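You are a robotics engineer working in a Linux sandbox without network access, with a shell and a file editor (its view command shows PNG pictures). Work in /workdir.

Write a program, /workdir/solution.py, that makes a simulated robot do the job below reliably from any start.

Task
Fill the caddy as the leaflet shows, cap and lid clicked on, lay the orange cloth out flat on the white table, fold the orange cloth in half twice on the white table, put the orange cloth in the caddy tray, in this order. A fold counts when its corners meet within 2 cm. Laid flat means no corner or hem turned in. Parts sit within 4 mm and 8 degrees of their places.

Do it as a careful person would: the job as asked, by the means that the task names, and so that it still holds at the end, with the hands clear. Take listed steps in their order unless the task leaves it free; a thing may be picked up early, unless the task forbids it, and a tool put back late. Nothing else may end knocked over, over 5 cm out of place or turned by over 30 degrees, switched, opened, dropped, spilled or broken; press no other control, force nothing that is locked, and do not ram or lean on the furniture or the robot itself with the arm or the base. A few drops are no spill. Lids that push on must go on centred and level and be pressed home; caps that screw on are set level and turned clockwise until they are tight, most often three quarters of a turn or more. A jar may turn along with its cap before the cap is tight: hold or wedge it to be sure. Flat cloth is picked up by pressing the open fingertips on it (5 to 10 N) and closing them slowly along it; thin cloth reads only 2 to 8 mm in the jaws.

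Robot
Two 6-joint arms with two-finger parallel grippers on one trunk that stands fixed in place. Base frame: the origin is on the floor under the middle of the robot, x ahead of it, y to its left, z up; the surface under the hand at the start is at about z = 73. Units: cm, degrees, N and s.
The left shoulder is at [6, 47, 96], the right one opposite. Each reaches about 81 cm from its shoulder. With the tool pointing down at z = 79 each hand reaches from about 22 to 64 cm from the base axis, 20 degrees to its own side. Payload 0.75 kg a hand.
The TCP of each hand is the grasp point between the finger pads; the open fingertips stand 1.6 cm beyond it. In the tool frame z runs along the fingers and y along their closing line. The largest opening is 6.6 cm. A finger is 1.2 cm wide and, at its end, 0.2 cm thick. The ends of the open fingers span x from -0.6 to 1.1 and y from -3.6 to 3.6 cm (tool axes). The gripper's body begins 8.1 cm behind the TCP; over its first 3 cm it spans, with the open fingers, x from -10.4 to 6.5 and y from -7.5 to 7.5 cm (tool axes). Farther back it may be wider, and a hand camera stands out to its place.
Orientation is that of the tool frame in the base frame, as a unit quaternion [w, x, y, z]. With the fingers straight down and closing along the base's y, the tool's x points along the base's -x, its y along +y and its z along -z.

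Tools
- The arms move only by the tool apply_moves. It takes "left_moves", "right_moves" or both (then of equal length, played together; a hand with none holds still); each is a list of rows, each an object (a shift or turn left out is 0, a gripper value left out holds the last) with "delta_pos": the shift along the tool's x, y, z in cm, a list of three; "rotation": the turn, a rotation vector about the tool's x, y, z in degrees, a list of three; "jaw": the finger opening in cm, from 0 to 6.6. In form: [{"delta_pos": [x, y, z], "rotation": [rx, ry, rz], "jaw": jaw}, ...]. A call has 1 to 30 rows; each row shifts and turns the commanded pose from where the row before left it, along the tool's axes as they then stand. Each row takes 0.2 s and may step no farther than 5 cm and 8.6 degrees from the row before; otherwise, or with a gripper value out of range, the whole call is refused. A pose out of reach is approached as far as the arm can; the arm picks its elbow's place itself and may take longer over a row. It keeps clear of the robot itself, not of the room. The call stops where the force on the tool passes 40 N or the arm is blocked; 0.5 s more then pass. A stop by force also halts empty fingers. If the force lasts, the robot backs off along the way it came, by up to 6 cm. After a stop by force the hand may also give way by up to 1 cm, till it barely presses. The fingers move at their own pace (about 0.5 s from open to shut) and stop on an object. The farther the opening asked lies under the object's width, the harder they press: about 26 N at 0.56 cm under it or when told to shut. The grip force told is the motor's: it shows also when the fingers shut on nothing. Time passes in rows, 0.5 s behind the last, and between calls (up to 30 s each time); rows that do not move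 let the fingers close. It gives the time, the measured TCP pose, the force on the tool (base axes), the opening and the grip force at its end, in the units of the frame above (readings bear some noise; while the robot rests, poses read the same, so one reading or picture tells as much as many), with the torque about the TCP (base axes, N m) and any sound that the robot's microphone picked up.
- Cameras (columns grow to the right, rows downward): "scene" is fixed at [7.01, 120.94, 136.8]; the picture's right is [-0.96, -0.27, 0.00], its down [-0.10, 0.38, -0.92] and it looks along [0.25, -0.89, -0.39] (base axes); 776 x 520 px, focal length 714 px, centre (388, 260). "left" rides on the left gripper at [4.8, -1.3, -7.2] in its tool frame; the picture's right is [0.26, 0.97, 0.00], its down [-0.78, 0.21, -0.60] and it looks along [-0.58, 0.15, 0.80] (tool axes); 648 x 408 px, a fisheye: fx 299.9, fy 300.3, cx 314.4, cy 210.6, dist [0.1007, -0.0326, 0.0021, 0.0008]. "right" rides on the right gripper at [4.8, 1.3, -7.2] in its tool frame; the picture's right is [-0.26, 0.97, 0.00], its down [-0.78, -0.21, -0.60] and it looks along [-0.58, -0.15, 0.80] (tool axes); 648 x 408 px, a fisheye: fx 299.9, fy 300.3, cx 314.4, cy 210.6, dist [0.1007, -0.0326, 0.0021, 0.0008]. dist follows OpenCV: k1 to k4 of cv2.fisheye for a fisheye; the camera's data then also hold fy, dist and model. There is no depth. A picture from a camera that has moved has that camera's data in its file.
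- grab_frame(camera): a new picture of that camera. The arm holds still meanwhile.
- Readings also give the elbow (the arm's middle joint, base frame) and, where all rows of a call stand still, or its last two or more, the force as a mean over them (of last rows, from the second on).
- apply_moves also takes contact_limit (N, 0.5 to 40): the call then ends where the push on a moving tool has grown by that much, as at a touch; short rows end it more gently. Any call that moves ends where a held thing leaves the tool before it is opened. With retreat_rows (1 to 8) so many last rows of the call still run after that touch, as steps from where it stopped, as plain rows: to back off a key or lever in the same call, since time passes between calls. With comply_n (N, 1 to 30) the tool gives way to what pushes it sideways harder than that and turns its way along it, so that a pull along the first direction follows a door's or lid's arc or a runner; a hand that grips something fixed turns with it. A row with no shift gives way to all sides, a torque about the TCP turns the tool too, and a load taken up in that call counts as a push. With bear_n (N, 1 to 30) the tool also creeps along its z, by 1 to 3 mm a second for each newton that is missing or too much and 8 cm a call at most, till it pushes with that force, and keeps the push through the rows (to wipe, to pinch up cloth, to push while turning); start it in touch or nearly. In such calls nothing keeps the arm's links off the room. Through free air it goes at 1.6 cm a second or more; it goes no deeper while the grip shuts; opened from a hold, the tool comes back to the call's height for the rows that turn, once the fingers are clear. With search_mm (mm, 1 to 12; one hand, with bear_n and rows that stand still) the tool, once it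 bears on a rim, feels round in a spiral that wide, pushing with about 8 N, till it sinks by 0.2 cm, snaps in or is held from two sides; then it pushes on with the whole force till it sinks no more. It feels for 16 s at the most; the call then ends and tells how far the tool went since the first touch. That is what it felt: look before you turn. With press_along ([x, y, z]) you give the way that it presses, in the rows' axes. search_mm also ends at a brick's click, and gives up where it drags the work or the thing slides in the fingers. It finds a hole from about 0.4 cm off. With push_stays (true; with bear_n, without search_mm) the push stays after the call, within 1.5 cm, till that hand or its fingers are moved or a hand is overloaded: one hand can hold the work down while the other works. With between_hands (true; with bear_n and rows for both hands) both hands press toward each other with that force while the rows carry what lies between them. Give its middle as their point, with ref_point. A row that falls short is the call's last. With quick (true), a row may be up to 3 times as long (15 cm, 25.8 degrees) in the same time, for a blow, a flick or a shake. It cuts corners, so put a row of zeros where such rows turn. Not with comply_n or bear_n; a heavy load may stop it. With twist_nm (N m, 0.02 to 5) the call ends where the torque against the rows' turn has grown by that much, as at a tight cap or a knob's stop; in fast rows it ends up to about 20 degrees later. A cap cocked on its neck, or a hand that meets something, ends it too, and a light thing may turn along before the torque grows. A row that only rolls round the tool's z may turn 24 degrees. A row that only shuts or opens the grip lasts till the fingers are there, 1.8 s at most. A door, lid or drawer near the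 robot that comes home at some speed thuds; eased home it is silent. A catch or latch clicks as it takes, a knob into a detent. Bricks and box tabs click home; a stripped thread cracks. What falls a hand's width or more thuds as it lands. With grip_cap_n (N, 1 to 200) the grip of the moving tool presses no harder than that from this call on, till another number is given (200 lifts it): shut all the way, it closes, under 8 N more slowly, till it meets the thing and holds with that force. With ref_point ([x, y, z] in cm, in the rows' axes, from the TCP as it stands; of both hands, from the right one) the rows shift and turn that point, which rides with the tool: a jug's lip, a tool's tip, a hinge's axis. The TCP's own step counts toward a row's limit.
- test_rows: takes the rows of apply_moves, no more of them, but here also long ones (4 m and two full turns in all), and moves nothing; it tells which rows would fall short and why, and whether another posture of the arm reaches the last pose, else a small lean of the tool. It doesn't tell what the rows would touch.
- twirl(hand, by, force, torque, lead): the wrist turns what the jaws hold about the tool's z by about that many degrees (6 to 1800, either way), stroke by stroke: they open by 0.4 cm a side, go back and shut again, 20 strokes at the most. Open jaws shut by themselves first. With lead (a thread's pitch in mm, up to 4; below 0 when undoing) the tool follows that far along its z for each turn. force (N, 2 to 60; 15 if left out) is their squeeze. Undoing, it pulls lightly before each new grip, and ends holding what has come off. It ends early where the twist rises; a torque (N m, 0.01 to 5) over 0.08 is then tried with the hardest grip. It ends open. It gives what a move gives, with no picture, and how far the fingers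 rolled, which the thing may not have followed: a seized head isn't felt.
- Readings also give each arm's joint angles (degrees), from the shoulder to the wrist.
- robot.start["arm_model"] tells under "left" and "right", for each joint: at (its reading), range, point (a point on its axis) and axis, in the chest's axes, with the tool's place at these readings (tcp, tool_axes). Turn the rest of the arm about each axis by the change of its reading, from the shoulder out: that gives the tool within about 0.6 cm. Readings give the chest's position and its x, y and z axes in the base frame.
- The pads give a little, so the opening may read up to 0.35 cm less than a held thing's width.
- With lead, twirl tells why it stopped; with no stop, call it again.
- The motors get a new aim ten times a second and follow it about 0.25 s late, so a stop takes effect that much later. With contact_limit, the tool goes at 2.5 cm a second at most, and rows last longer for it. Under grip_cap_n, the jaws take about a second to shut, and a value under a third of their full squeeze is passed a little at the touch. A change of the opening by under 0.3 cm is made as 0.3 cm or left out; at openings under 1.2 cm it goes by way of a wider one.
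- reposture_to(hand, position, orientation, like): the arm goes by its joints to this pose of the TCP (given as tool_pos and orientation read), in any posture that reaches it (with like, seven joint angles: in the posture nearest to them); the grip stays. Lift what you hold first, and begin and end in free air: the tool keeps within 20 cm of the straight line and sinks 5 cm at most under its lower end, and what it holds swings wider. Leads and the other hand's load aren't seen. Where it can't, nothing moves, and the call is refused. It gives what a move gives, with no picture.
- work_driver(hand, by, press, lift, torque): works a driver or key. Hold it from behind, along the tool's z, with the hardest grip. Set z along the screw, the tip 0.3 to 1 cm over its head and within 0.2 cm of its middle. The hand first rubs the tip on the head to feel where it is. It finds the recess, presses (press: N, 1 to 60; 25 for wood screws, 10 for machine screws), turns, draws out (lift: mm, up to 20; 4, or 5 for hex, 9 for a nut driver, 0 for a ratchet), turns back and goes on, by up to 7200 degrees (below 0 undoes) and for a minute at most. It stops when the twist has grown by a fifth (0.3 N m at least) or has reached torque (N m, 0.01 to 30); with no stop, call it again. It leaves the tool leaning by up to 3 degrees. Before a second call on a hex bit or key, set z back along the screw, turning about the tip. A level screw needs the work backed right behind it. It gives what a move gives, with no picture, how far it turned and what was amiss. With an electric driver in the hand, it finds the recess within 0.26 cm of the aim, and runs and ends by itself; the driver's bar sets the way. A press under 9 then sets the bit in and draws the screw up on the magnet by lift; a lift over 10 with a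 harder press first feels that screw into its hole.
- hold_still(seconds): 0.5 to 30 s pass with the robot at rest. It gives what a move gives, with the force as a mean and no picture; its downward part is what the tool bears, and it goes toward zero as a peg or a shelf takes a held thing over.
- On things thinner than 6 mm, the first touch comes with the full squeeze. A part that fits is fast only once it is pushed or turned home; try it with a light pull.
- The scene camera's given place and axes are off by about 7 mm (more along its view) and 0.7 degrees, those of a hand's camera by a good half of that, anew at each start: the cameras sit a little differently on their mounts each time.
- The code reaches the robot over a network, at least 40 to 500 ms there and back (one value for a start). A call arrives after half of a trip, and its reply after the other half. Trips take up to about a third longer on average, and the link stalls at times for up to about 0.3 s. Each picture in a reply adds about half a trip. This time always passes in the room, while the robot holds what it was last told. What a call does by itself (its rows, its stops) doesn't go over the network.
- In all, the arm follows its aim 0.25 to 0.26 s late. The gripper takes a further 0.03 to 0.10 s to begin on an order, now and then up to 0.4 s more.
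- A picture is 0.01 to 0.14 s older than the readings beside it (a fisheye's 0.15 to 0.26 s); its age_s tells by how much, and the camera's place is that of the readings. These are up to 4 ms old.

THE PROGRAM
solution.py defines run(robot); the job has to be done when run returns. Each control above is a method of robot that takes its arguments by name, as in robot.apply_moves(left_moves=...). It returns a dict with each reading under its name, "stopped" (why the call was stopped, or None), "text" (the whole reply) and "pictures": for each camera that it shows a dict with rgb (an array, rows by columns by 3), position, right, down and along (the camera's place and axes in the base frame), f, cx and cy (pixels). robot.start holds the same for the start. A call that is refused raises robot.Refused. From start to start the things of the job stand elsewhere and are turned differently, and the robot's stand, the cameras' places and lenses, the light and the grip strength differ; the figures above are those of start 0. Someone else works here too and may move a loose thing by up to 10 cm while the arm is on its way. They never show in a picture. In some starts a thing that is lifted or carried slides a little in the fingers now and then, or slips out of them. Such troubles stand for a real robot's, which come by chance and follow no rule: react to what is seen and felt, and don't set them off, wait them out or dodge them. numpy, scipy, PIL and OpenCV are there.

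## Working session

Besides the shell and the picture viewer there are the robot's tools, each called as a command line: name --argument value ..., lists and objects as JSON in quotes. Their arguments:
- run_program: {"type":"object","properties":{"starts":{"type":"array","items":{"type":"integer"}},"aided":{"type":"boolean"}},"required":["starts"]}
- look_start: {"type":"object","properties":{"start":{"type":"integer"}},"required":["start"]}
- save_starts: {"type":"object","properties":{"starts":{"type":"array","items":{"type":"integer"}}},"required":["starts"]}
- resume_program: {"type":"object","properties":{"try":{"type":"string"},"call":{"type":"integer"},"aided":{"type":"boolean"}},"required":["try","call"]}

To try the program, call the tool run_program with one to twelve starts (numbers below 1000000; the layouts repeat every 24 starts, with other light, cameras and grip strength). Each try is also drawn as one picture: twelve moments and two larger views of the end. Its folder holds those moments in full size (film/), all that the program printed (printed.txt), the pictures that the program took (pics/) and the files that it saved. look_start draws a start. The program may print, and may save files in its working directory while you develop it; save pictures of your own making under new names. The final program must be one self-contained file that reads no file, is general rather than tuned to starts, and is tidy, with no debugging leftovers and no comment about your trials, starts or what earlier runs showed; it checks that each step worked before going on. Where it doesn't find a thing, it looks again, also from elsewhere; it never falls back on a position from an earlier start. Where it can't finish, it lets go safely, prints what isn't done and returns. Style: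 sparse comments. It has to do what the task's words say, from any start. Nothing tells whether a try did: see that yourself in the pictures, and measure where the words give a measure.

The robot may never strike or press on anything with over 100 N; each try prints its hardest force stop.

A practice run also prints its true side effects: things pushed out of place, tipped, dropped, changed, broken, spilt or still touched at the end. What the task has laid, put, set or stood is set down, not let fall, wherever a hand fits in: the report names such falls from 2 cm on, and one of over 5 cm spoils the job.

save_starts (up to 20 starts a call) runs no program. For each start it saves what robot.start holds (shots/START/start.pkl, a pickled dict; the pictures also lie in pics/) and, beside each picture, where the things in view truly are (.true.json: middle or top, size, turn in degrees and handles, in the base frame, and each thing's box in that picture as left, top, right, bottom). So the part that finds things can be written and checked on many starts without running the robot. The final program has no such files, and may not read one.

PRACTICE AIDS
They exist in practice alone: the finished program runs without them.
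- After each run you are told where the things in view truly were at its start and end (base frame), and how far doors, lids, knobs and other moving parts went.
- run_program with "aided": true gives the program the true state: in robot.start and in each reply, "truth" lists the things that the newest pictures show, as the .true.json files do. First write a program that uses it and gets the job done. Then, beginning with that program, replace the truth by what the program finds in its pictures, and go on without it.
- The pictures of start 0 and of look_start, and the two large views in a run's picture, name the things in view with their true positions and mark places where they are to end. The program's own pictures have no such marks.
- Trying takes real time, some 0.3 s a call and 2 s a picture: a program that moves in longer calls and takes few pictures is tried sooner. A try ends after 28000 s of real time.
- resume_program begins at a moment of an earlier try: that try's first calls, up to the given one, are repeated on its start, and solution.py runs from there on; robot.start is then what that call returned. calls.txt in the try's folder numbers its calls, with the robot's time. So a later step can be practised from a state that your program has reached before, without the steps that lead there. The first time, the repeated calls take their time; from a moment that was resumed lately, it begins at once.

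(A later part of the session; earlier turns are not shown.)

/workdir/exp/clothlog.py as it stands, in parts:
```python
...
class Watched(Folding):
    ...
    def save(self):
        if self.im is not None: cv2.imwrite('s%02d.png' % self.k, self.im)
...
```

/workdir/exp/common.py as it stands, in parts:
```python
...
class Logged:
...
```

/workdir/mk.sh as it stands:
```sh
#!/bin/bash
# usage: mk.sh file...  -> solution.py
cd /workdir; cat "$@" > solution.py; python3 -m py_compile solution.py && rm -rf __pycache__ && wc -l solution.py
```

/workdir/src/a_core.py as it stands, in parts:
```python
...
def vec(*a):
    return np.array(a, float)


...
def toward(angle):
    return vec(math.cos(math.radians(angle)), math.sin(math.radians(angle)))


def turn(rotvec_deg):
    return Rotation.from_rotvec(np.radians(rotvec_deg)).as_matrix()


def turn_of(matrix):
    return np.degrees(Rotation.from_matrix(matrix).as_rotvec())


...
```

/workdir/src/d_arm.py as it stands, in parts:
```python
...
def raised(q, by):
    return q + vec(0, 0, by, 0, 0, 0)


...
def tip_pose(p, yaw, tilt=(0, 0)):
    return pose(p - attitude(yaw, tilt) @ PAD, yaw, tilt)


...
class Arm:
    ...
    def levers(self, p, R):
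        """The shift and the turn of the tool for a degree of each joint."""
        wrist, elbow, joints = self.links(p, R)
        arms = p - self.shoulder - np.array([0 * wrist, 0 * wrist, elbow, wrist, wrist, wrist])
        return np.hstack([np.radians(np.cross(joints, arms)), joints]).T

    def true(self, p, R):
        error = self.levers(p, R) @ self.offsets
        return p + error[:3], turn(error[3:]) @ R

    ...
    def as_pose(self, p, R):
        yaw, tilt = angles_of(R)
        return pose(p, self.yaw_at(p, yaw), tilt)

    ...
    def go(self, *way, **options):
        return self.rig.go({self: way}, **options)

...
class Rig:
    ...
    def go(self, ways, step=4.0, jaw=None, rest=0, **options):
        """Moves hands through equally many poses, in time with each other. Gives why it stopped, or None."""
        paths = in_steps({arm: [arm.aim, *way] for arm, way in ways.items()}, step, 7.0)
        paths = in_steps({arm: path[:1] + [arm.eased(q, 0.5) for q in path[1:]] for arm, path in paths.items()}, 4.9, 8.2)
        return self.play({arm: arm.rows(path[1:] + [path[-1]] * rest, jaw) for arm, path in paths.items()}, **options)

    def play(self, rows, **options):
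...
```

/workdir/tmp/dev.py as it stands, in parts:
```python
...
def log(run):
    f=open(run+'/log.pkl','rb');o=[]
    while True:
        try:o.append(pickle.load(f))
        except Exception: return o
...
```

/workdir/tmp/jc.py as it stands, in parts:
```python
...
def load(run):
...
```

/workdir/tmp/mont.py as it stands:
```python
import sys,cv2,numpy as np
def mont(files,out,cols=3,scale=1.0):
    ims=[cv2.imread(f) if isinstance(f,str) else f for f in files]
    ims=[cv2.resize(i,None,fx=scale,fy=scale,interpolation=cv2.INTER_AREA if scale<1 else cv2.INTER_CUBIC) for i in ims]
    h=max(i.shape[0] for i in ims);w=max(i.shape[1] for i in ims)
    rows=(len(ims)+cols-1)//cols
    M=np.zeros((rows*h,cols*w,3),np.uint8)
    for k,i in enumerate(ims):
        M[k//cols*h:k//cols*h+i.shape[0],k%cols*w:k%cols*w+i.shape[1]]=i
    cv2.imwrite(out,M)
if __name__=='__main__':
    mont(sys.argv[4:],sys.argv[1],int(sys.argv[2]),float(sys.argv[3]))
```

```bash
cd /workdir && cat > exp/e3.py <<'E'

def run(robot):
    robot = Logged(robot)
    c = Rig(robot); arm = c.right
    q = tip_pose(vec(57, -35, 90), 30, 14 * toward(30))
    arm.go(raised(q, 5), q, rest=2)
    J = arm.levers(*arm.reading); p0, R0 = arm.reading
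    def joints(p, R): return np.linalg.solve(J, np.r_[p - p0, turn_of(R @ R0.T)])
    cmd = joints(*arm.command); out = []
    def send(v, n):
        nonlocal cmd
        rows = []
        for k in range(1, n + 1):
            d = J @ (cmd + v * k / n)
            rows += arm.rows([arm.as_pose(p0 + d[:3], turn(d[3:]) @ R0)])
        cmd = cmd + v
        c.play({arm: rows})
        out.append((cmd.copy(), joints(*arm.reading)))
    for j in range(6):
        for s, m in ((1, 8), (-1, 14), (1, 10)):
            for _ in range(m):
                send(np.eye(6)[j] * s * 0.25, 2)
    for j in range(6):
        for s, n in ((-1, 6), (1, 6), (-1, 3), (1, 3), (-1, 1), (1, 1)):
            send(np.eye(6)[j] * s * 2.5, n)
    np.save('fr.npy', np.array(out))
E
./mk.sh src/[a-d]_*.py exp/common.py exp/e3.py
```

```text
935 solution.py
```

run_program --starts '[0,1,2]'

```text
start 0: the program ran to its end; ended at 245 s after 229 calls; force stops 0; side effects: none; picture: runs/028_start0/film.png
truly, at the start (base frame, cm): screen spray middle [31.5, -15.2, 77.8], turned 131.0 degrees; dust brush middle [28.4, -21.0, 79.1], turned -84.0 degrees; putty tin middle [28.5, -33.4, 74.8], turned -22.0 degrees; spray cap middle [34.3, 11.9, 74.5], turned 134.0 degrees; putty lid middle [36.2, -3.2, 73.6], turned 49.0 degrees; orange cloth middle [53.6, 0.9, 74.7], its own corners [[44.5, 8.4, 74.0], [47.2, 2.6, 73.1], [54.4, -11.3, 73.1], [58.9, 3.6, 75.0]], 30% lying open; white table top [56.8, 28.0, 73.0], turned -90.0 degrees; caddy tray top [45.3, -25.0, 73.6], turned -90.0 degrees; brush stand middle [28.4, -21.0, 74.2], turned -84.0 degrees; cleaning caddy middle [48.2, -25.0, 74.8], turned -90.0 degrees; leaflet middle [77.2, -3.2, 86.3], turned -91.0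 degrees; green t-shirt middle [50.2, 49.2, 76.5], its own corners (two of the hem, then the upper outer ends) [[52.6, 43.1, 73.1], [47.9, 48.2, 73.1], [51.2, 59.9, 73.1], [54.0, 51.6, 73.1]], the middle of its top edge [52.3, 50.7, 80.7], 17% lying open
truly, at the end (base frame, cm): screen spray middle [31.5, -15.2, 77.8], turned 131.0 degrees; dust brush middle [28.4, -21.0, 79.1], turned -84.0 degrees; putty tin middle [28.5, -33.4, 74.8], turned -22.0 degrees; spray cap middle [34.3, 11.9, 74.5], turned 134.0 degrees; putty lid middle [36.2, -3.2, 73.6], turned 49.0 degrees; orange cloth middle [53.6, 0.9, 74.7], its own corners [[44.5, 8.4, 74.0], [47.2, 2.6, 73.1], [54.4, -11.3, 73.1], [58.9, 3.6, 75.0]], 30% lying open; white table top [56.8, 28.0, 73.0], turned -90.0 degrees; caddy tray top [45.3, -25.0, 73.6], turned -90.0 degrees; cleaning caddy middle [48.2, -25.0, 74.8], turned -90.0 degrees; brush stand middle [28.4, -21.0, 74.2], turned -84.0 degrees; leaflet middle [77.2, -3.2, 86.3], turned -91.0 degrees; green t-shirt middle [50.2, 49.2, 76.5], its own corners (two of the hem, then the upper outer ends) [[52.6, 43.1, 73.1], [47.9, 48.2, 73.1], [51.2, 59.9, 73.1], [54.0, 51.6, 73.1]], the middle of its top edge [52.3, 50.7, 80.7], 17% lying open

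start 1: the program ran to its end; ended at 232 s after 229 calls; force stops 0; side effects: none; picture: runs/028_start1/film.png
truly, at the start (base frame, cm): screen spray middle [28.9, -20.0, 77.8], turned -38.0 degrees; dust brush middle [32.2, -35.8, 79.1], turned -92.0 degrees; putty tin middle [31.8, -43.1, 74.8], turned -101.0 degrees; spray cap middle [28.8, -10.6, 74.5], turned 57.0 degrees; putty lid middle [41.8, -21.4, 73.6], turned -86.0 degrees; orange cloth middle [54.5, -11.1, 74.5], its own corners [[43.1, -7.2, 73.7], [48.4, -10.7, 73.1], [60.1, -19.0, 73.1], [59.4, -6.1, 74.7]], 30% lying open; white table top [56.8, 18.0, 73.0], turned -90.0 degrees; caddy tray top [45.3, -35.0, 73.6], turned -90.0 degrees; brush stand middle [32.2, -35.8, 74.2], turned -92.0 degrees; cleaning caddy middle [48.2, -35.0, 74.8], turned -90.0 degrees
truly, at the end (base frame, cm): screen spray middle [28.9, -20.0, 77.8], turned -38.0 degrees; dust brush middle [32.2, -35.8, 79.1], turned -92.0 degrees; putty tin middle [31.8, -43.1, 74.8], turned -101.0 degrees; spray cap middle [28.8, -10.6, 74.5], turned 57.0 degrees; putty lid middle [41.8, -21.4, 73.6], turned -86.0 degrees; orange cloth middle [54.5, -11.1, 74.5], its own corners [[43.1, -7.2, 73.7], [48.4, -10.7, 73.1], [60.1, -19.0, 73.1], [59.4, -6.1, 74.7]], 30% lying open; white table top [56.8, 18.0, 73.0], turned -90.0 degrees; caddy tray top [45.3, -35.0, 73.6], turned -90.0 degrees; cleaning caddy middle [48.2, -35.0, 74.8], turned -90.0 degrees; leaflet middle [78.3, -25.8, 86.3], turned -90.0 degrees; brush stand middle [32.2, -35.8, 74.2], turned -92.0 degrees

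start 2: the program ran to its end; ended at 233 s after 229 calls; force stops 0; side effects: none; picture: runs/028_start2/film.png
truly, at the start (base frame, cm): screen spray middle [43.1, -11.5, 77.8], turned -151.0 degrees; dust brush middle [33.8, -34.1, 79.1], turned -112.0 degrees; putty tin middle [32.3, -24.2, 74.8], turned 30.0 degrees; spray cap middle [30.9, -12.7, 74.5], turned 98.0 degrees; putty lid middle [40.0, 2.9, 73.6], turned -162.0 degrees; orange cloth middle [57.7, -3.4, 74.9], its own corners [[48.7, 0.8, 73.7], [50.6, -4.4, 73.1], [65.1, -11.0, 73.1], [60.6, 4.2, 73.1]], 24% lying open; white table top [61.8, 23.0, 73.0], turned -90.0 degrees; caddy tray top [50.3, -30.0, 73.6], turned -90.0 degrees; brush stand middle [33.8, -34.1, 74.2], turned -112.0 degrees; cleaning caddy middle [53.2, -30.0, 74.8], turned -90.0 degrees
truly, at the end (base frame, cm): screen spray middle [43.1, -11.5, 77.8], turned -151.0 degrees; dust brush middle [33.8, -34.1, 79.1], turned -112.0 degrees; putty tin middle [32.3, -24.2, 74.8], turned 30.0 degrees; spray cap middle [30.9, -12.7, 74.5], turned 98.0 degrees; putty lid middle [40.0, 2.9, 73.6], turned -162.0 degrees; orange cloth middle [57.7, -3.4, 74.9], its own corners [[48.7, 0.8, 73.7], [50.6, -4.4, 73.1], [65.1, -11.0, 73.1], [60.6, 4.2, 73.1]], 24% lying open; white table top [61.8, 23.0, 73.0], turned -90.0 degrees; caddy tray top [50.3, -30.0, 73.6], turned -90.0 degrees; cleaning caddy middle [53.2, -30.0, 74.8], turned -90.0 degrees; brush stand middle [33.8, -34.1, 74.2], turned -112.0 degrees; leaflet middle [80.9, -13.2, 86.3], turned -87.0 degrees
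```

```bash
cd /workdir && cat > tmp/fp.py <<'E'
import numpy as np, cv2
np.set_printoptions(precision=2,suppress=True,linewidth=170)
im=np.full((3*260,6*260,3),255,np.uint8)
for s in range(3):
    D=np.load(f'runs/028_start{s}/fr.npy')
    for j in range(6):
        d=D[j*32:(j+1)*32]; c=d[:,0,j]; r=d[:,1,j]
        f=lambda a,b:(int(j*260+130+(a-c.mean())*60),int(s*260+130-(b-c.mean())*60))
        cv2.line(im,f(c.mean()-2,c.mean()-2),f(c.mean()+2,c.mean()+2),(200,200,200))
        for k in range(31): cv2.line(im,f(c[k],r[k]),f(c[k+1],r[k+1]),(255,0,0) if k<7 else (0,0,255) if k<21 else (0,150,0)); cv2.circle(im,f(c[k],r[k]),2,(0,0,0),-1)
        e=D[192+6*j:198+6*j]
        print(s,j,'slow lo/hi',(c-r)[17:22].round(2),(c-r)[28:].round(2),'fast',(e[:,0,j]-e[:,1,j]),'cross',np.ptp(d[:,1],axis=0))
cv2.imwrite('tmp/m.png',im)
E
python3 tmp/fp.py
```

```text
0 0 slow lo/hi [-0.23 -0.1  -0.19 -0.14 -0.18] [0.42 0.33 0.31 0.24] fast [-0.18  0.35 -0.23  0.16 -0.05  0.02] cross [3.03 0.21 0.77 0.2  0.68 0.46]
0 1 slow lo/hi [-1.05 -1.12 -1.14 -1.14 -1.15] [0.54 0.56 0.3  0.33] fast [-1.13  0.67 -1.06  0.58 -1.04  0.63] cross [0.11 2.22 0.29 0.22 0.78 0.23]
0 2 slow lo/hi [-0.84 -0.9  -0.71 -0.74 -0.82] [-0.03  0.05 -0.13  0.21] fast [-0.71 -0.18 -0.79 -0.01 -0.46  0.24] cross [0.13 0.6  2.31 0.23 0.66 0.27]
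0 3 slow lo/hi [-0.8  -0.67 -0.91 -0.84 -0.71] [-0.55 -0.3  -0.44 -0.18] fast [-0.43 -0.34 -0.61 -0.2  -0.84 -0.22] cross [0.12 0.23 0.57 3.56 0.9  0.49]
0 4 slow lo/hi [ 0.   -0.55 -0.35 -0.07 -0.35] [-0.43 -0.18  0.35  0.13] fast [-0.42  0.15 -0.54 -0.07 -0.38 -0.  ] cross [0.12 0.14 0.34 0.76 3.21 0.61]
0 5 slow lo/hi [-0.05 -0.02 -0.32 -0.29 -0.44] [0.38 0.36 0.49 0.35] fast [-0.43  0.44 -0.31  0.46 -0.44  0.61] cross [0.14 0.12 0.3  0.69 0.63 2.4 ]
1 0 slow lo/hi [-0.25 -0.34 -0.29 -0.29 -0.3 ] [0.31 0.37 0.37 0.4 ] fast [-0.48  0.18 -0.45  0.15 -0.06 -0.09] cross [2.84 0.25 1.03 0.51 1.02 0.48]
1 1 slow lo/hi [-1.41 -1.45 -1.47 -1.65 -1.57] [-0.02  0.01  0.05  0.18] fast [-1.54  0.13 -1.62 -0.01 -1.52  0.11] cross [0.27 2.1  0.52 0.37 0.94 0.34]
1 2 slow lo/hi [-0.23 -0.28 -0.38 -0.03 -0.12] [0.68 0.61 0.76 0.66] fast [-0.27  0.72 -0.53  0.41 -0.58  0.56] cross [0.13 0.47 2.59 0.35 0.82 0.27]
1 3 slow lo/hi [-0.27 -0.52 -0.77 -0.14 -0.52] [-0.03  0.09 -0.15  0.12] fast [-0.16  0.12 -0.4   0.22 -0.37  0.23] cross [0.11 0.17 0.42 3.12 0.54 0.28]
1 4 slow lo/hi [-0.3  -0.54 -0.36 -0.64 -0.3 ] [ 0.01 -0.63 -0.39 -0.28] fast [-0.64 -0.16 -0.4  -0.05 -0.41  0.01] cross [0.08 0.17 0.32 0.53 3.6  0.28]
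1 5 slow lo/hi [-0.72 -1.1  -0.39 -0.64 -0.89] [0.65 0.3  0.55 0.8 ] fast [-0.22  0.53 -0.73  0.62 -0.77  0.26] cross [0.07 0.11 0.2  0.28 0.6  2.15]
2 0 slow lo/hi [-0.15 -0.16 -0.2  -0.21 -0.11] [0.44 0.3  0.28 0.31] fast [-0.28  0.12 -0.09  0.09 -0.12  0.06] cross [3.06 0.28 0.72 0.51 0.56 0.86]
2 1 slow lo/hi [-1.43 -1.23 -1.2  -1.18 -1.34] [0.28 0.21 0.3  0.24] fast [-1.18  0.28 -1.23  0.35 -1.3   0.3 ] cross [0.17 2.06 0.52 0.35 0.84 0.32]
2 2 slow lo/hi [-0.37 -0.34 -0.62 -0.31 -0.21] [0.19 0.16 0.35 0.33] fast [-0.33  0.17 -0.44  0.08 -0.66  0.43] cross [0.13 0.41 3.2  0.39 0.97 0.27]
2 3 slow lo/hi [-0.77 -0.66 -0.41 -0.66 -0.54] [-0.03 -0.44 -0.32 -0.19] fast [-0.94 -0.33 -0.68 -0.33 -0.7  -0.22] cross [0.07 0.2  0.54 3.3  0.9  0.44]
2 4 slow lo/hi [ 0.14 -0.08 -0.07 -0.32 -0.19] [-0.44 -0.2   0.01 -0.05] fast [-0.41  0.22 -0.28 -0.09 -0.3  -0.22] cross [0.13 0.14 0.4  0.4  3.51 0.29]
2 5 slow lo/hi [-0.26 -0.47 -0.73 -0.37 -0.62] [0.34 0.59 0.68 0.73] fast [-0.09  0.17 -0.34  0.25 -0.74  0.35] cross [0.12 0.2  0.47 0.54 0.85 2.78]
```

View /workdir/tmp/m.png

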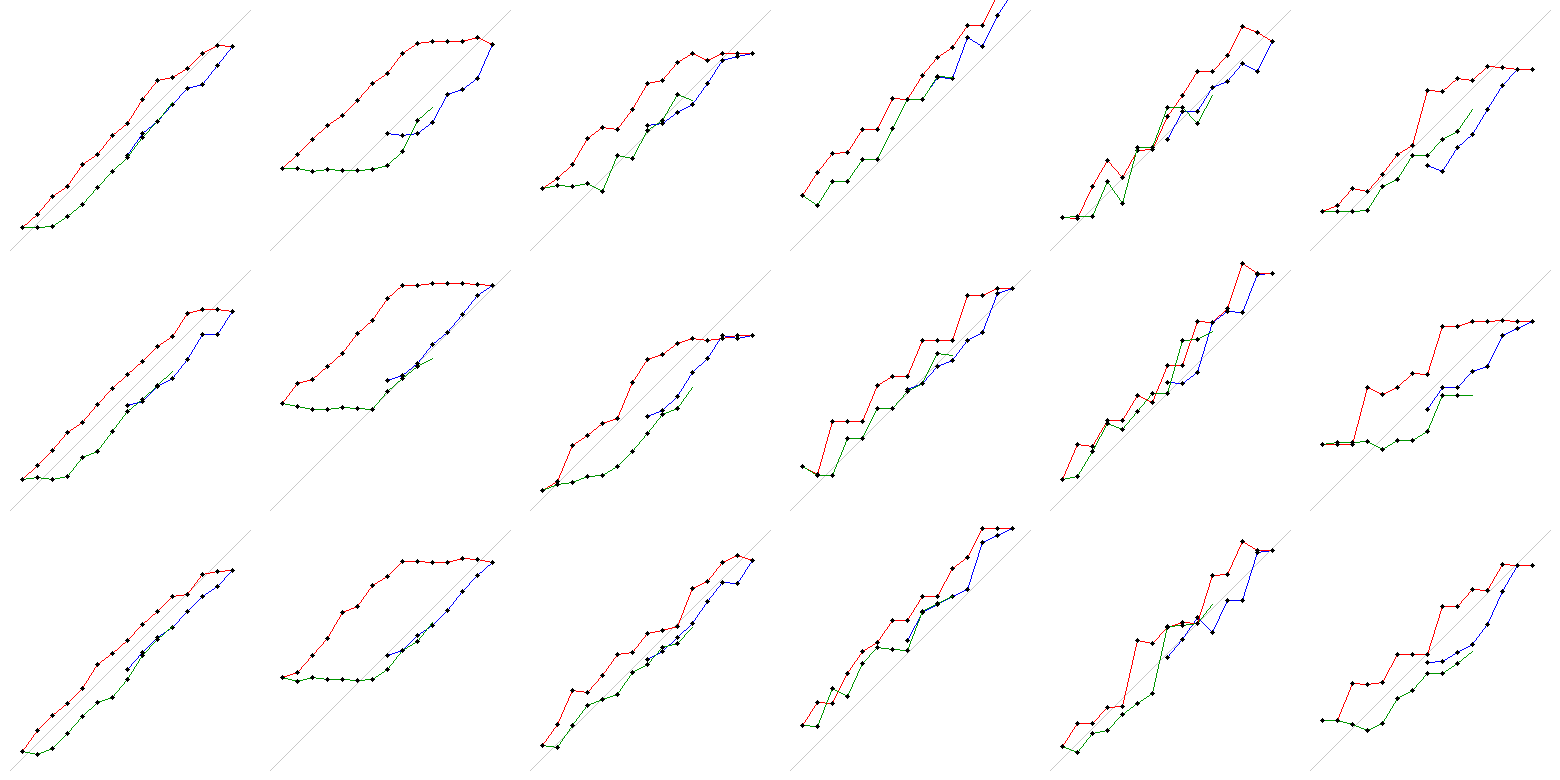

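```bash
cd /workdir && cat > tmp/fq.py <<'E'
from dev import *
L=log('runs/028_start0')
for n,name,kw,r,t in L[2:50]:
    w,x,y,z=r['right_orientation']; R=Rotation.from_quat([x,y,z,w]).as_matrix(); p=np.array(r['right_tool_pos'])
    print(n,r['right_joint angles'],r['right_tool_pos'],r['right_orientation'],np.round(r['right_force']))
E
python3 tmp/fq.py
```

```text
2 [11.4, 27.6, 0.0, 79.5, 5.5, 59.7, -20.4] [57.05, -35.0, 91.6] [0.118, -0.253, 0.96, 0.035] [2. 0. 2.]
3 [11.8, 27.6, 0.0, 79.5, 5.5, 59.7, -20.4] [56.97, -34.65, 91.6] [0.117, -0.257, 0.959, 0.036] [ 0. -0.  0.]
4 [12.0, 27.6, 0.0, 79.6, 5.5, 59.8, -20.5] [56.86, -34.5, 91.56] [0.117, -0.258, 0.958, 0.036] [2. 0. 1.]
5 [12.2, 27.6, 0.0, 79.6, 5.5, 59.6, -20.5] [56.84, -34.25, 91.51] [0.117, -0.261, 0.958, 0.036] [2. 0. 2.]
6 [12.5, 27.6, 0.0, 79.9, 5.5, 59.6, -20.5] [56.69, -34.04, 91.37] [0.116, -0.262, 0.957, 0.036] [ 3. -0.  0.]
7 [12.6, 27.6, 0.0, 79.9, 5.5, 59.6, -20.5] [56.65, -33.95, 91.37] [0.115, -0.263, 0.957, 0.037] [2. 0. 0.]
8 [12.9, 27.6, 0.0, 80.0, 5.6, 59.6, -20.5] [56.53, -33.69, 91.34] [0.114, -0.266, 0.956, 0.037] [ 2. -1. -1.]
9 [13.2, 27.6, 0.0, 80.0, 5.6, 59.7, -20.5] [56.44, -33.43, 91.34] [0.114, -0.268, 0.956, 0.037] [2. 1. 0.]
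10 [13.2, 27.6, 0.0, 80.0, 5.5, 59.7, -20.6] [56.43, -33.41, 91.33] [0.113, -0.269, 0.956, 0.037] [ 2.  0. -0.]
11 [13.1, 27.6, 0.0, 80.0, 5.6, 59.8, -20.7] [56.43, -33.53, 91.34] [0.113, -0.27, 0.956, 0.037] [-1.  1. -0.]
12 [12.9, 27.6, 0.0, 80.0, 5.5, 59.5, -20.8] [56.55, -33.72, 91.36] [0.115, -0.268, 0.956, 0.037] [4. 1. 1.]
13 [12.7, 27.6, 0.0, 80.0, 5.6, 59.6, -20.8] [56.58, -33.89, 91.34] [0.115, -0.267, 0.956, 0.036] [ 1. -0. -1.]
14 [12.7, 27.6, 0.0, 80.0, 5.6, 59.7, -20.8] [56.56, -33.93, 91.33] [0.114, -0.267, 0.956, 0.036] [0. 1. 0.]
15 [12.3, 27.6, 0.0, 80.0, 5.5, 59.7, -20.6] [56.62, -34.22, 91.32] [0.114, -0.263, 0.958, 0.036] [ 1. -0. -0.]
16 [12.0, 27.6, 0.0, 80.0, 5.5, 59.9, -20.6] [56.65, -34.57, 91.32] [0.112, -0.259, 0.959, 0.036] [-2.  0. -1.]
17 [11.8, 27.6, 0.0, 80.0, 5.5, 59.9, -20.6] [56.69, -34.74, 91.33] [0.112, -0.259, 0.959, 0.036] [-0.  0. -1.]
18 [11.5, 27.6, 0.0, 80.1, 5.5, 59.4, -20.6] [56.89, -35.01, 91.35] [0.116, -0.255, 0.959, 0.035] [ 0. -0. -0.]
19 [11.3, 27.6, 0.0, 80.1, 5.5, 59.5, -20.6] [56.91, -35.16, 91.35] [0.116, -0.253, 0.96, 0.035] [ 1. -0.  0.]
20 [10.9, 27.6, 0.0, 80.1, 5.5, 59.6, -20.6] [56.94, -35.49, 91.33] [0.115, -0.251, 0.961, 0.035] [0. 1. 0.]
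21 [10.7, 27.6, 0.0, 80.1, 5.5, 59.6, -20.7] [56.94, -35.68, 91.34] [0.114, -0.249, 0.961, 0.034] [1. 2. 0.]
22 [10.4, 27.6, 0.0, 80.1, 5.5, 59.7, -20.7] [56.98, -35.94, 91.32] [0.113, -0.247, 0.962, 0.034] [ 0.  0. -1.]
23 [10.2, 27.5, 0.0, 80.1, 5.5, 59.6, -20.7] [57.05, -36.11, 91.35] [0.115, -0.245, 0.962, 0.034] [2. 1. 1.]
24 [10.2, 27.5, 0.0, 80.1, 5.6, 59.8, -20.7] [57.01, -36.12, 91.35] [0.114, -0.245, 0.962, 0.034] [-2. -1. -0.]
25 [10.2, 27.5, 0.0, 80.1, 5.6, 59.8, -20.7] [57.0, -36.12, 91.35] [0.114, -0.245, 0.962, 0.034] [ 1. -0.  1.]
26 [10.4, 27.5, 0.0, 80.1, 5.6, 60.1, -20.7] [56.87, -35.96, 91.32] [0.111, -0.247, 0.962, 0.035] [-1.  0. -1.]
27 [10.6, 27.5, 0.0, 80.1, 5.6, 60.0, -20.7] [56.85, -35.78, 91.33] [0.111, -0.249, 0.962, 0.035] [ 1.  1. -0.]
28 [10.9, 27.5, 0.0, 80.1, 5.6, 59.9, -20.7] [56.85, -35.52, 91.33] [0.112, -0.251, 0.961, 0.035] [ 1. -1.  0.]
29 [11.1, 27.5, 0.0, 80.1, 5.6, 59.6, -20.7] [56.9, -35.27, 91.37] [0.115, -0.252, 0.96, 0.035] [1. 0. 1.]
30 [11.4, 27.5, 0.0, 80.1, 5.6, 59.6, -20.7] [56.83, -35.04, 91.37] [0.115, -0.255, 0.959, 0.036] [-1.  1.  0.]
31 [11.7, 27.5, 0.0, 80.1, 5.6, 59.6, -20.7] [56.75, -34.75, 91.37] [0.115, -0.258, 0.959, 0.036] [-0. -0.  0.]
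32 [12.0, 27.5, 0.0, 80.1, 5.6, 59.6, -20.7] [56.7, -34.52, 91.35] [0.115, -0.26, 0.958, 0.036] [-1.  1.  0.]
33 [12.3, 27.5, 0.0, 80.1, 5.6, 59.6, -20.7] [56.62, -34.21, 91.36] [0.114, -0.263, 0.957, 0.037] [1. 0. 0.]
34 [12.4, 27.5, 0.0, 80.2, 5.6, 59.2, -20.7] [56.69, -34.18, 91.34] [0.116, -0.262, 0.957, 0.036] [1. 0. 1.]
35 [12.4, 27.5, 0.0, 80.2, 5.6, 59.2, -20.7] [56.67, -34.18, 91.32] [0.116, -0.262, 0.957, 0.036] [ 1.  1. -0.]
36 [12.4, 27.6, 0.0, 80.2, 5.5, 59.6, -20.7] [56.54, -34.22, 91.19] [0.113, -0.263, 0.958, 0.036] [-3. -2.  1.]
37 [12.4, 27.8, 0.0, 80.2, 5.5, 59.4, -20.6] [56.6, -34.2, 91.08] [0.113, -0.263, 0.958, 0.036] [0. 1. 2.]
38 [12.4, 28.2, 0.0, 80.2, 5.5, 59.7, -20.6] [56.46, -34.25, 90.63] [0.106, -0.263, 0.958, 0.036] [-2. -0.  1.]
39 [12.4, 28.4, 0.0, 80.2, 5.5, 59.7, -20.6] [56.47, -34.25, 90.52] [0.106, -0.263, 0.958, 0.036] [-3. -2.  0.]
40 [12.4, 28.6, 0.0, 80.2, 5.5, 59.6, -20.6] [56.44, -34.25, 90.34] [0.104, -0.263, 0.958, 0.036] [-2. -0. -0.]
41 [12.4, 29.2, 0.0, 80.1, 5.5, 60.1, -20.6] [56.29, -34.26, 89.85] [0.096, -0.264, 0.959, 0.037] [-5. -1. -0.]
42 [12.4, 29.2, 0.0, 80.1, 5.5, 59.6, -20.6] [56.46, -34.23, 89.84] [0.099, -0.263, 0.959, 0.036] [ 0. -0.  1.]
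43 [12.4, 29.2, 0.0, 80.1, 5.5, 59.7, -20.6] [56.43, -34.23, 89.84] [0.099, -0.263, 0.959, 0.036] [ 0.  0. -0.]
44 [12.4, 29.2, 0.0, 80.1, 5.5, 59.7, -20.6] [56.43, -34.23, 89.84] [0.099, -0.263, 0.959, 0.036] [ 2.  0. -1.]
45 [12.4, 29.2, 0.0, 80.1, 5.5, 59.8, -20.6] [56.39, -34.23, 89.84] [0.098, -0.263, 0.959, 0.037] [ 2.  1. -0.]
46 [12.4, 29.1, 0.0, 80.1, 5.5, 60.0, -20.6] [56.34, -34.24, 89.85] [0.097, -0.263, 0.959, 0.036] [-1. -1. -1.]
47 [12.4, 28.9, 0.0, 80.1, 5.5, 59.7, -20.6] [56.47, -34.21, 90.1] [0.101, -0.263, 0.959, 0.036] [ 5.  1. -1.]
48 [12.4, 28.6, 0.0, 80.1, 5.5, 59.6, -20.6] [56.52, -34.21, 90.37] [0.105, -0.263, 0.958, 0.036] [ 5.  1. -0.]
49 [12.4, 28.4, 0.0, 80.2, 5.5, 59.6, -20.6] [56.46, -34.21, 90.46] [0.105, -0.263, 0.958, 0.036] [ 4.  0. -1.]
```

```bash
cd /workdir && cat > tmp/lay.py <<'E'
import json,glob,numpy as np
for s in range(24):
    T={}
    for f in glob.glob(f'shots/{s}/pics/*.true.json'):
        d=json.load(open(f)); d=d if isinstance(d,list) else d.get('things',d)
        for t in d: T[t['name']]=t
    g=lambda n:(np.round((T[n].get('centre') or T[n].get('top') or T[n].get('middle'))[:2]).astype(int).tolist() if n in T else None)
    print(s,'tray',g('caddy tray'),'stand',g('brush stand'),'tin',g('putty tin'),'lid',g('putty lid'),'spray',g('screen spray'),'cap',g('spray cap'),'cloth',g('orange cloth'),'leaf',g('leaflet'),'shirt',g('green t-shirt'), [n for n in T if n not in ('caddy tray','brush stand','putty tin','putty lid','screen spray','spray cap','orange cloth','leaflet','green t-shirt','white table','dust brush','cleaning caddy')])
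E
python3 tmp/lay.py
```

```text
0 tray [45, -25] stand [28, -21] tin [28, -33] lid [36, -3] spray [32, -15] cap [34, 12] cloth [54, 1] leaf [77, -3] shirt [50, 49] []
1 tray [45, -35] stand [32, -36] tin [32, -43] lid [42, -21] spray [29, -20] cap [29, -11] cloth [54, -11] leaf None shirt None []
2 tray [50, -30] stand [34, -34] tin [32, -24] lid [40, 3] spray [43, -12] cap [31, -13] cloth [58, -3] leaf None shirt None []
3 tray [50, -30] stand [36, -30] tin [36, -38] lid [34, -24] spray [39, -1] cap [44, -13] cloth [55, -5] leaf None shirt None []
4 tray [45, -20] stand [31, -21] tin [29, -28] lid [30, -11] spray [33, -3] cap [39, 4] cloth [49, 10] leaf [74, -4] shirt None []
5 tray [45, -20] stand [30, -16] tin [29, -27] lid [33, 6] spray [36, -4] cap [36, 15] cloth [53, 3] leaf None shirt None []
6 tray [45, -25] stand [29, -23] tin [29, -32] lid [37, 14] spray [29, -17] cap [33, -11] cloth [51, -2] leaf [76, -14] shirt None []
7 tray [45, -40] stand [30, -44] tin [34, -26] lid [31, -15] spray [39, -2] cap [29, -38] cloth [52, -17] leaf None shirt [50, 34] []
8 tray [45, -30] stand [31, -26] tin [30, -39] lid [38, 4] spray [36, -15] cap [38, -7] cloth [57, -8] leaf [74, -11] shirt None []
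9 tray [45, -35] stand [29, -37] tin [30, -44] lid [36, -20] spray [31, -27] cap [33, 2] cloth [53, -13] leaf None shirt [50, 39] []
10 tray [45, -35] stand [29, -35] tin [28, -42] lid [36, -12] spray [32, -6] cap [38, -20] cloth [51, -10] leaf None shirt None []
11 tray [45, -25] stand [30, -26] tin [30, -16] lid [31, -5] spray [42, -12] cap [32, -34] cloth [54, 0] leaf [74, -7] shirt None []
12 tray [50, -25] stand [36, -21] tin [34, -35] lid [46, 16] spray [38, -9] cap [32, -5] cloth [58, 1] leaf None shirt None []
13 tray [45, -25] stand [31, -25] tin [28, -33] lid [31, 3] spray [34, 15] cap [33, -6] cloth [49, 0] leaf None shirt None []
14 tray [45, -25] stand [31, -26] tin [28, -33] lid [29, -9] spray [32, -20] cap [34, -2] cloth [48, -2] leaf [76, -4] shirt None []
15 tray [45, -30] stand [31, -31] tin [31, -40] lid [29, 4] spray [40, -16] cap [28, -20] cloth [56, -8] leaf None shirt None []
16 tray [45, -40] stand [29, -41] tin [29, -49] lid [33, -15] spray [39, -8] cap [35, -27] cloth [53, -13] leaf [74, -23] shirt None []
17 tray [45, -20] stand [30, -19] tin [30, -29] lid [34, -2] spray [36, 5] cap [35, 15] cloth [51, 8] leaf [76, -1] shirt None []
18 tray [45, -35] stand [28, -32] tin [30, -47] lid [36, -2] spray [37, -21] cap [33, -14] cloth [51, -11] leaf None shirt None []
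19 tray [45, -30] stand [32, -29] tin [32, -37] lid [28, -11] spray [44, 4] cap [38, -13] cloth [54, -2] leaf [75, -19] shirt None []
20 tray [45, -25] stand [31, -29] tin [30, -14] lid [32, 0] spray [37, 8] cap [40, -8] cloth [53, 1] leaf [74, -14] shirt None []
21 tray [50, -30] stand [33, -26] tin [35, -41] lid [43, -12] spray [35, 0] cap [32, -12] cloth [61, -4] leaf [79, -16] shirt None []
22 tray [45, -30] stand [28, -30] tin [30, -37] lid [30, -1] spray [39, -14] cap [30, -14] cloth [53, -7] leaf [72, -20] shirt None []
23 tray [45, -25] stand [31, -22] tin [28, -33] lid [33, -6] spray [30, -14] cap [40, -11] cloth [53, -2] leaf [73, -11] shirt None []
```

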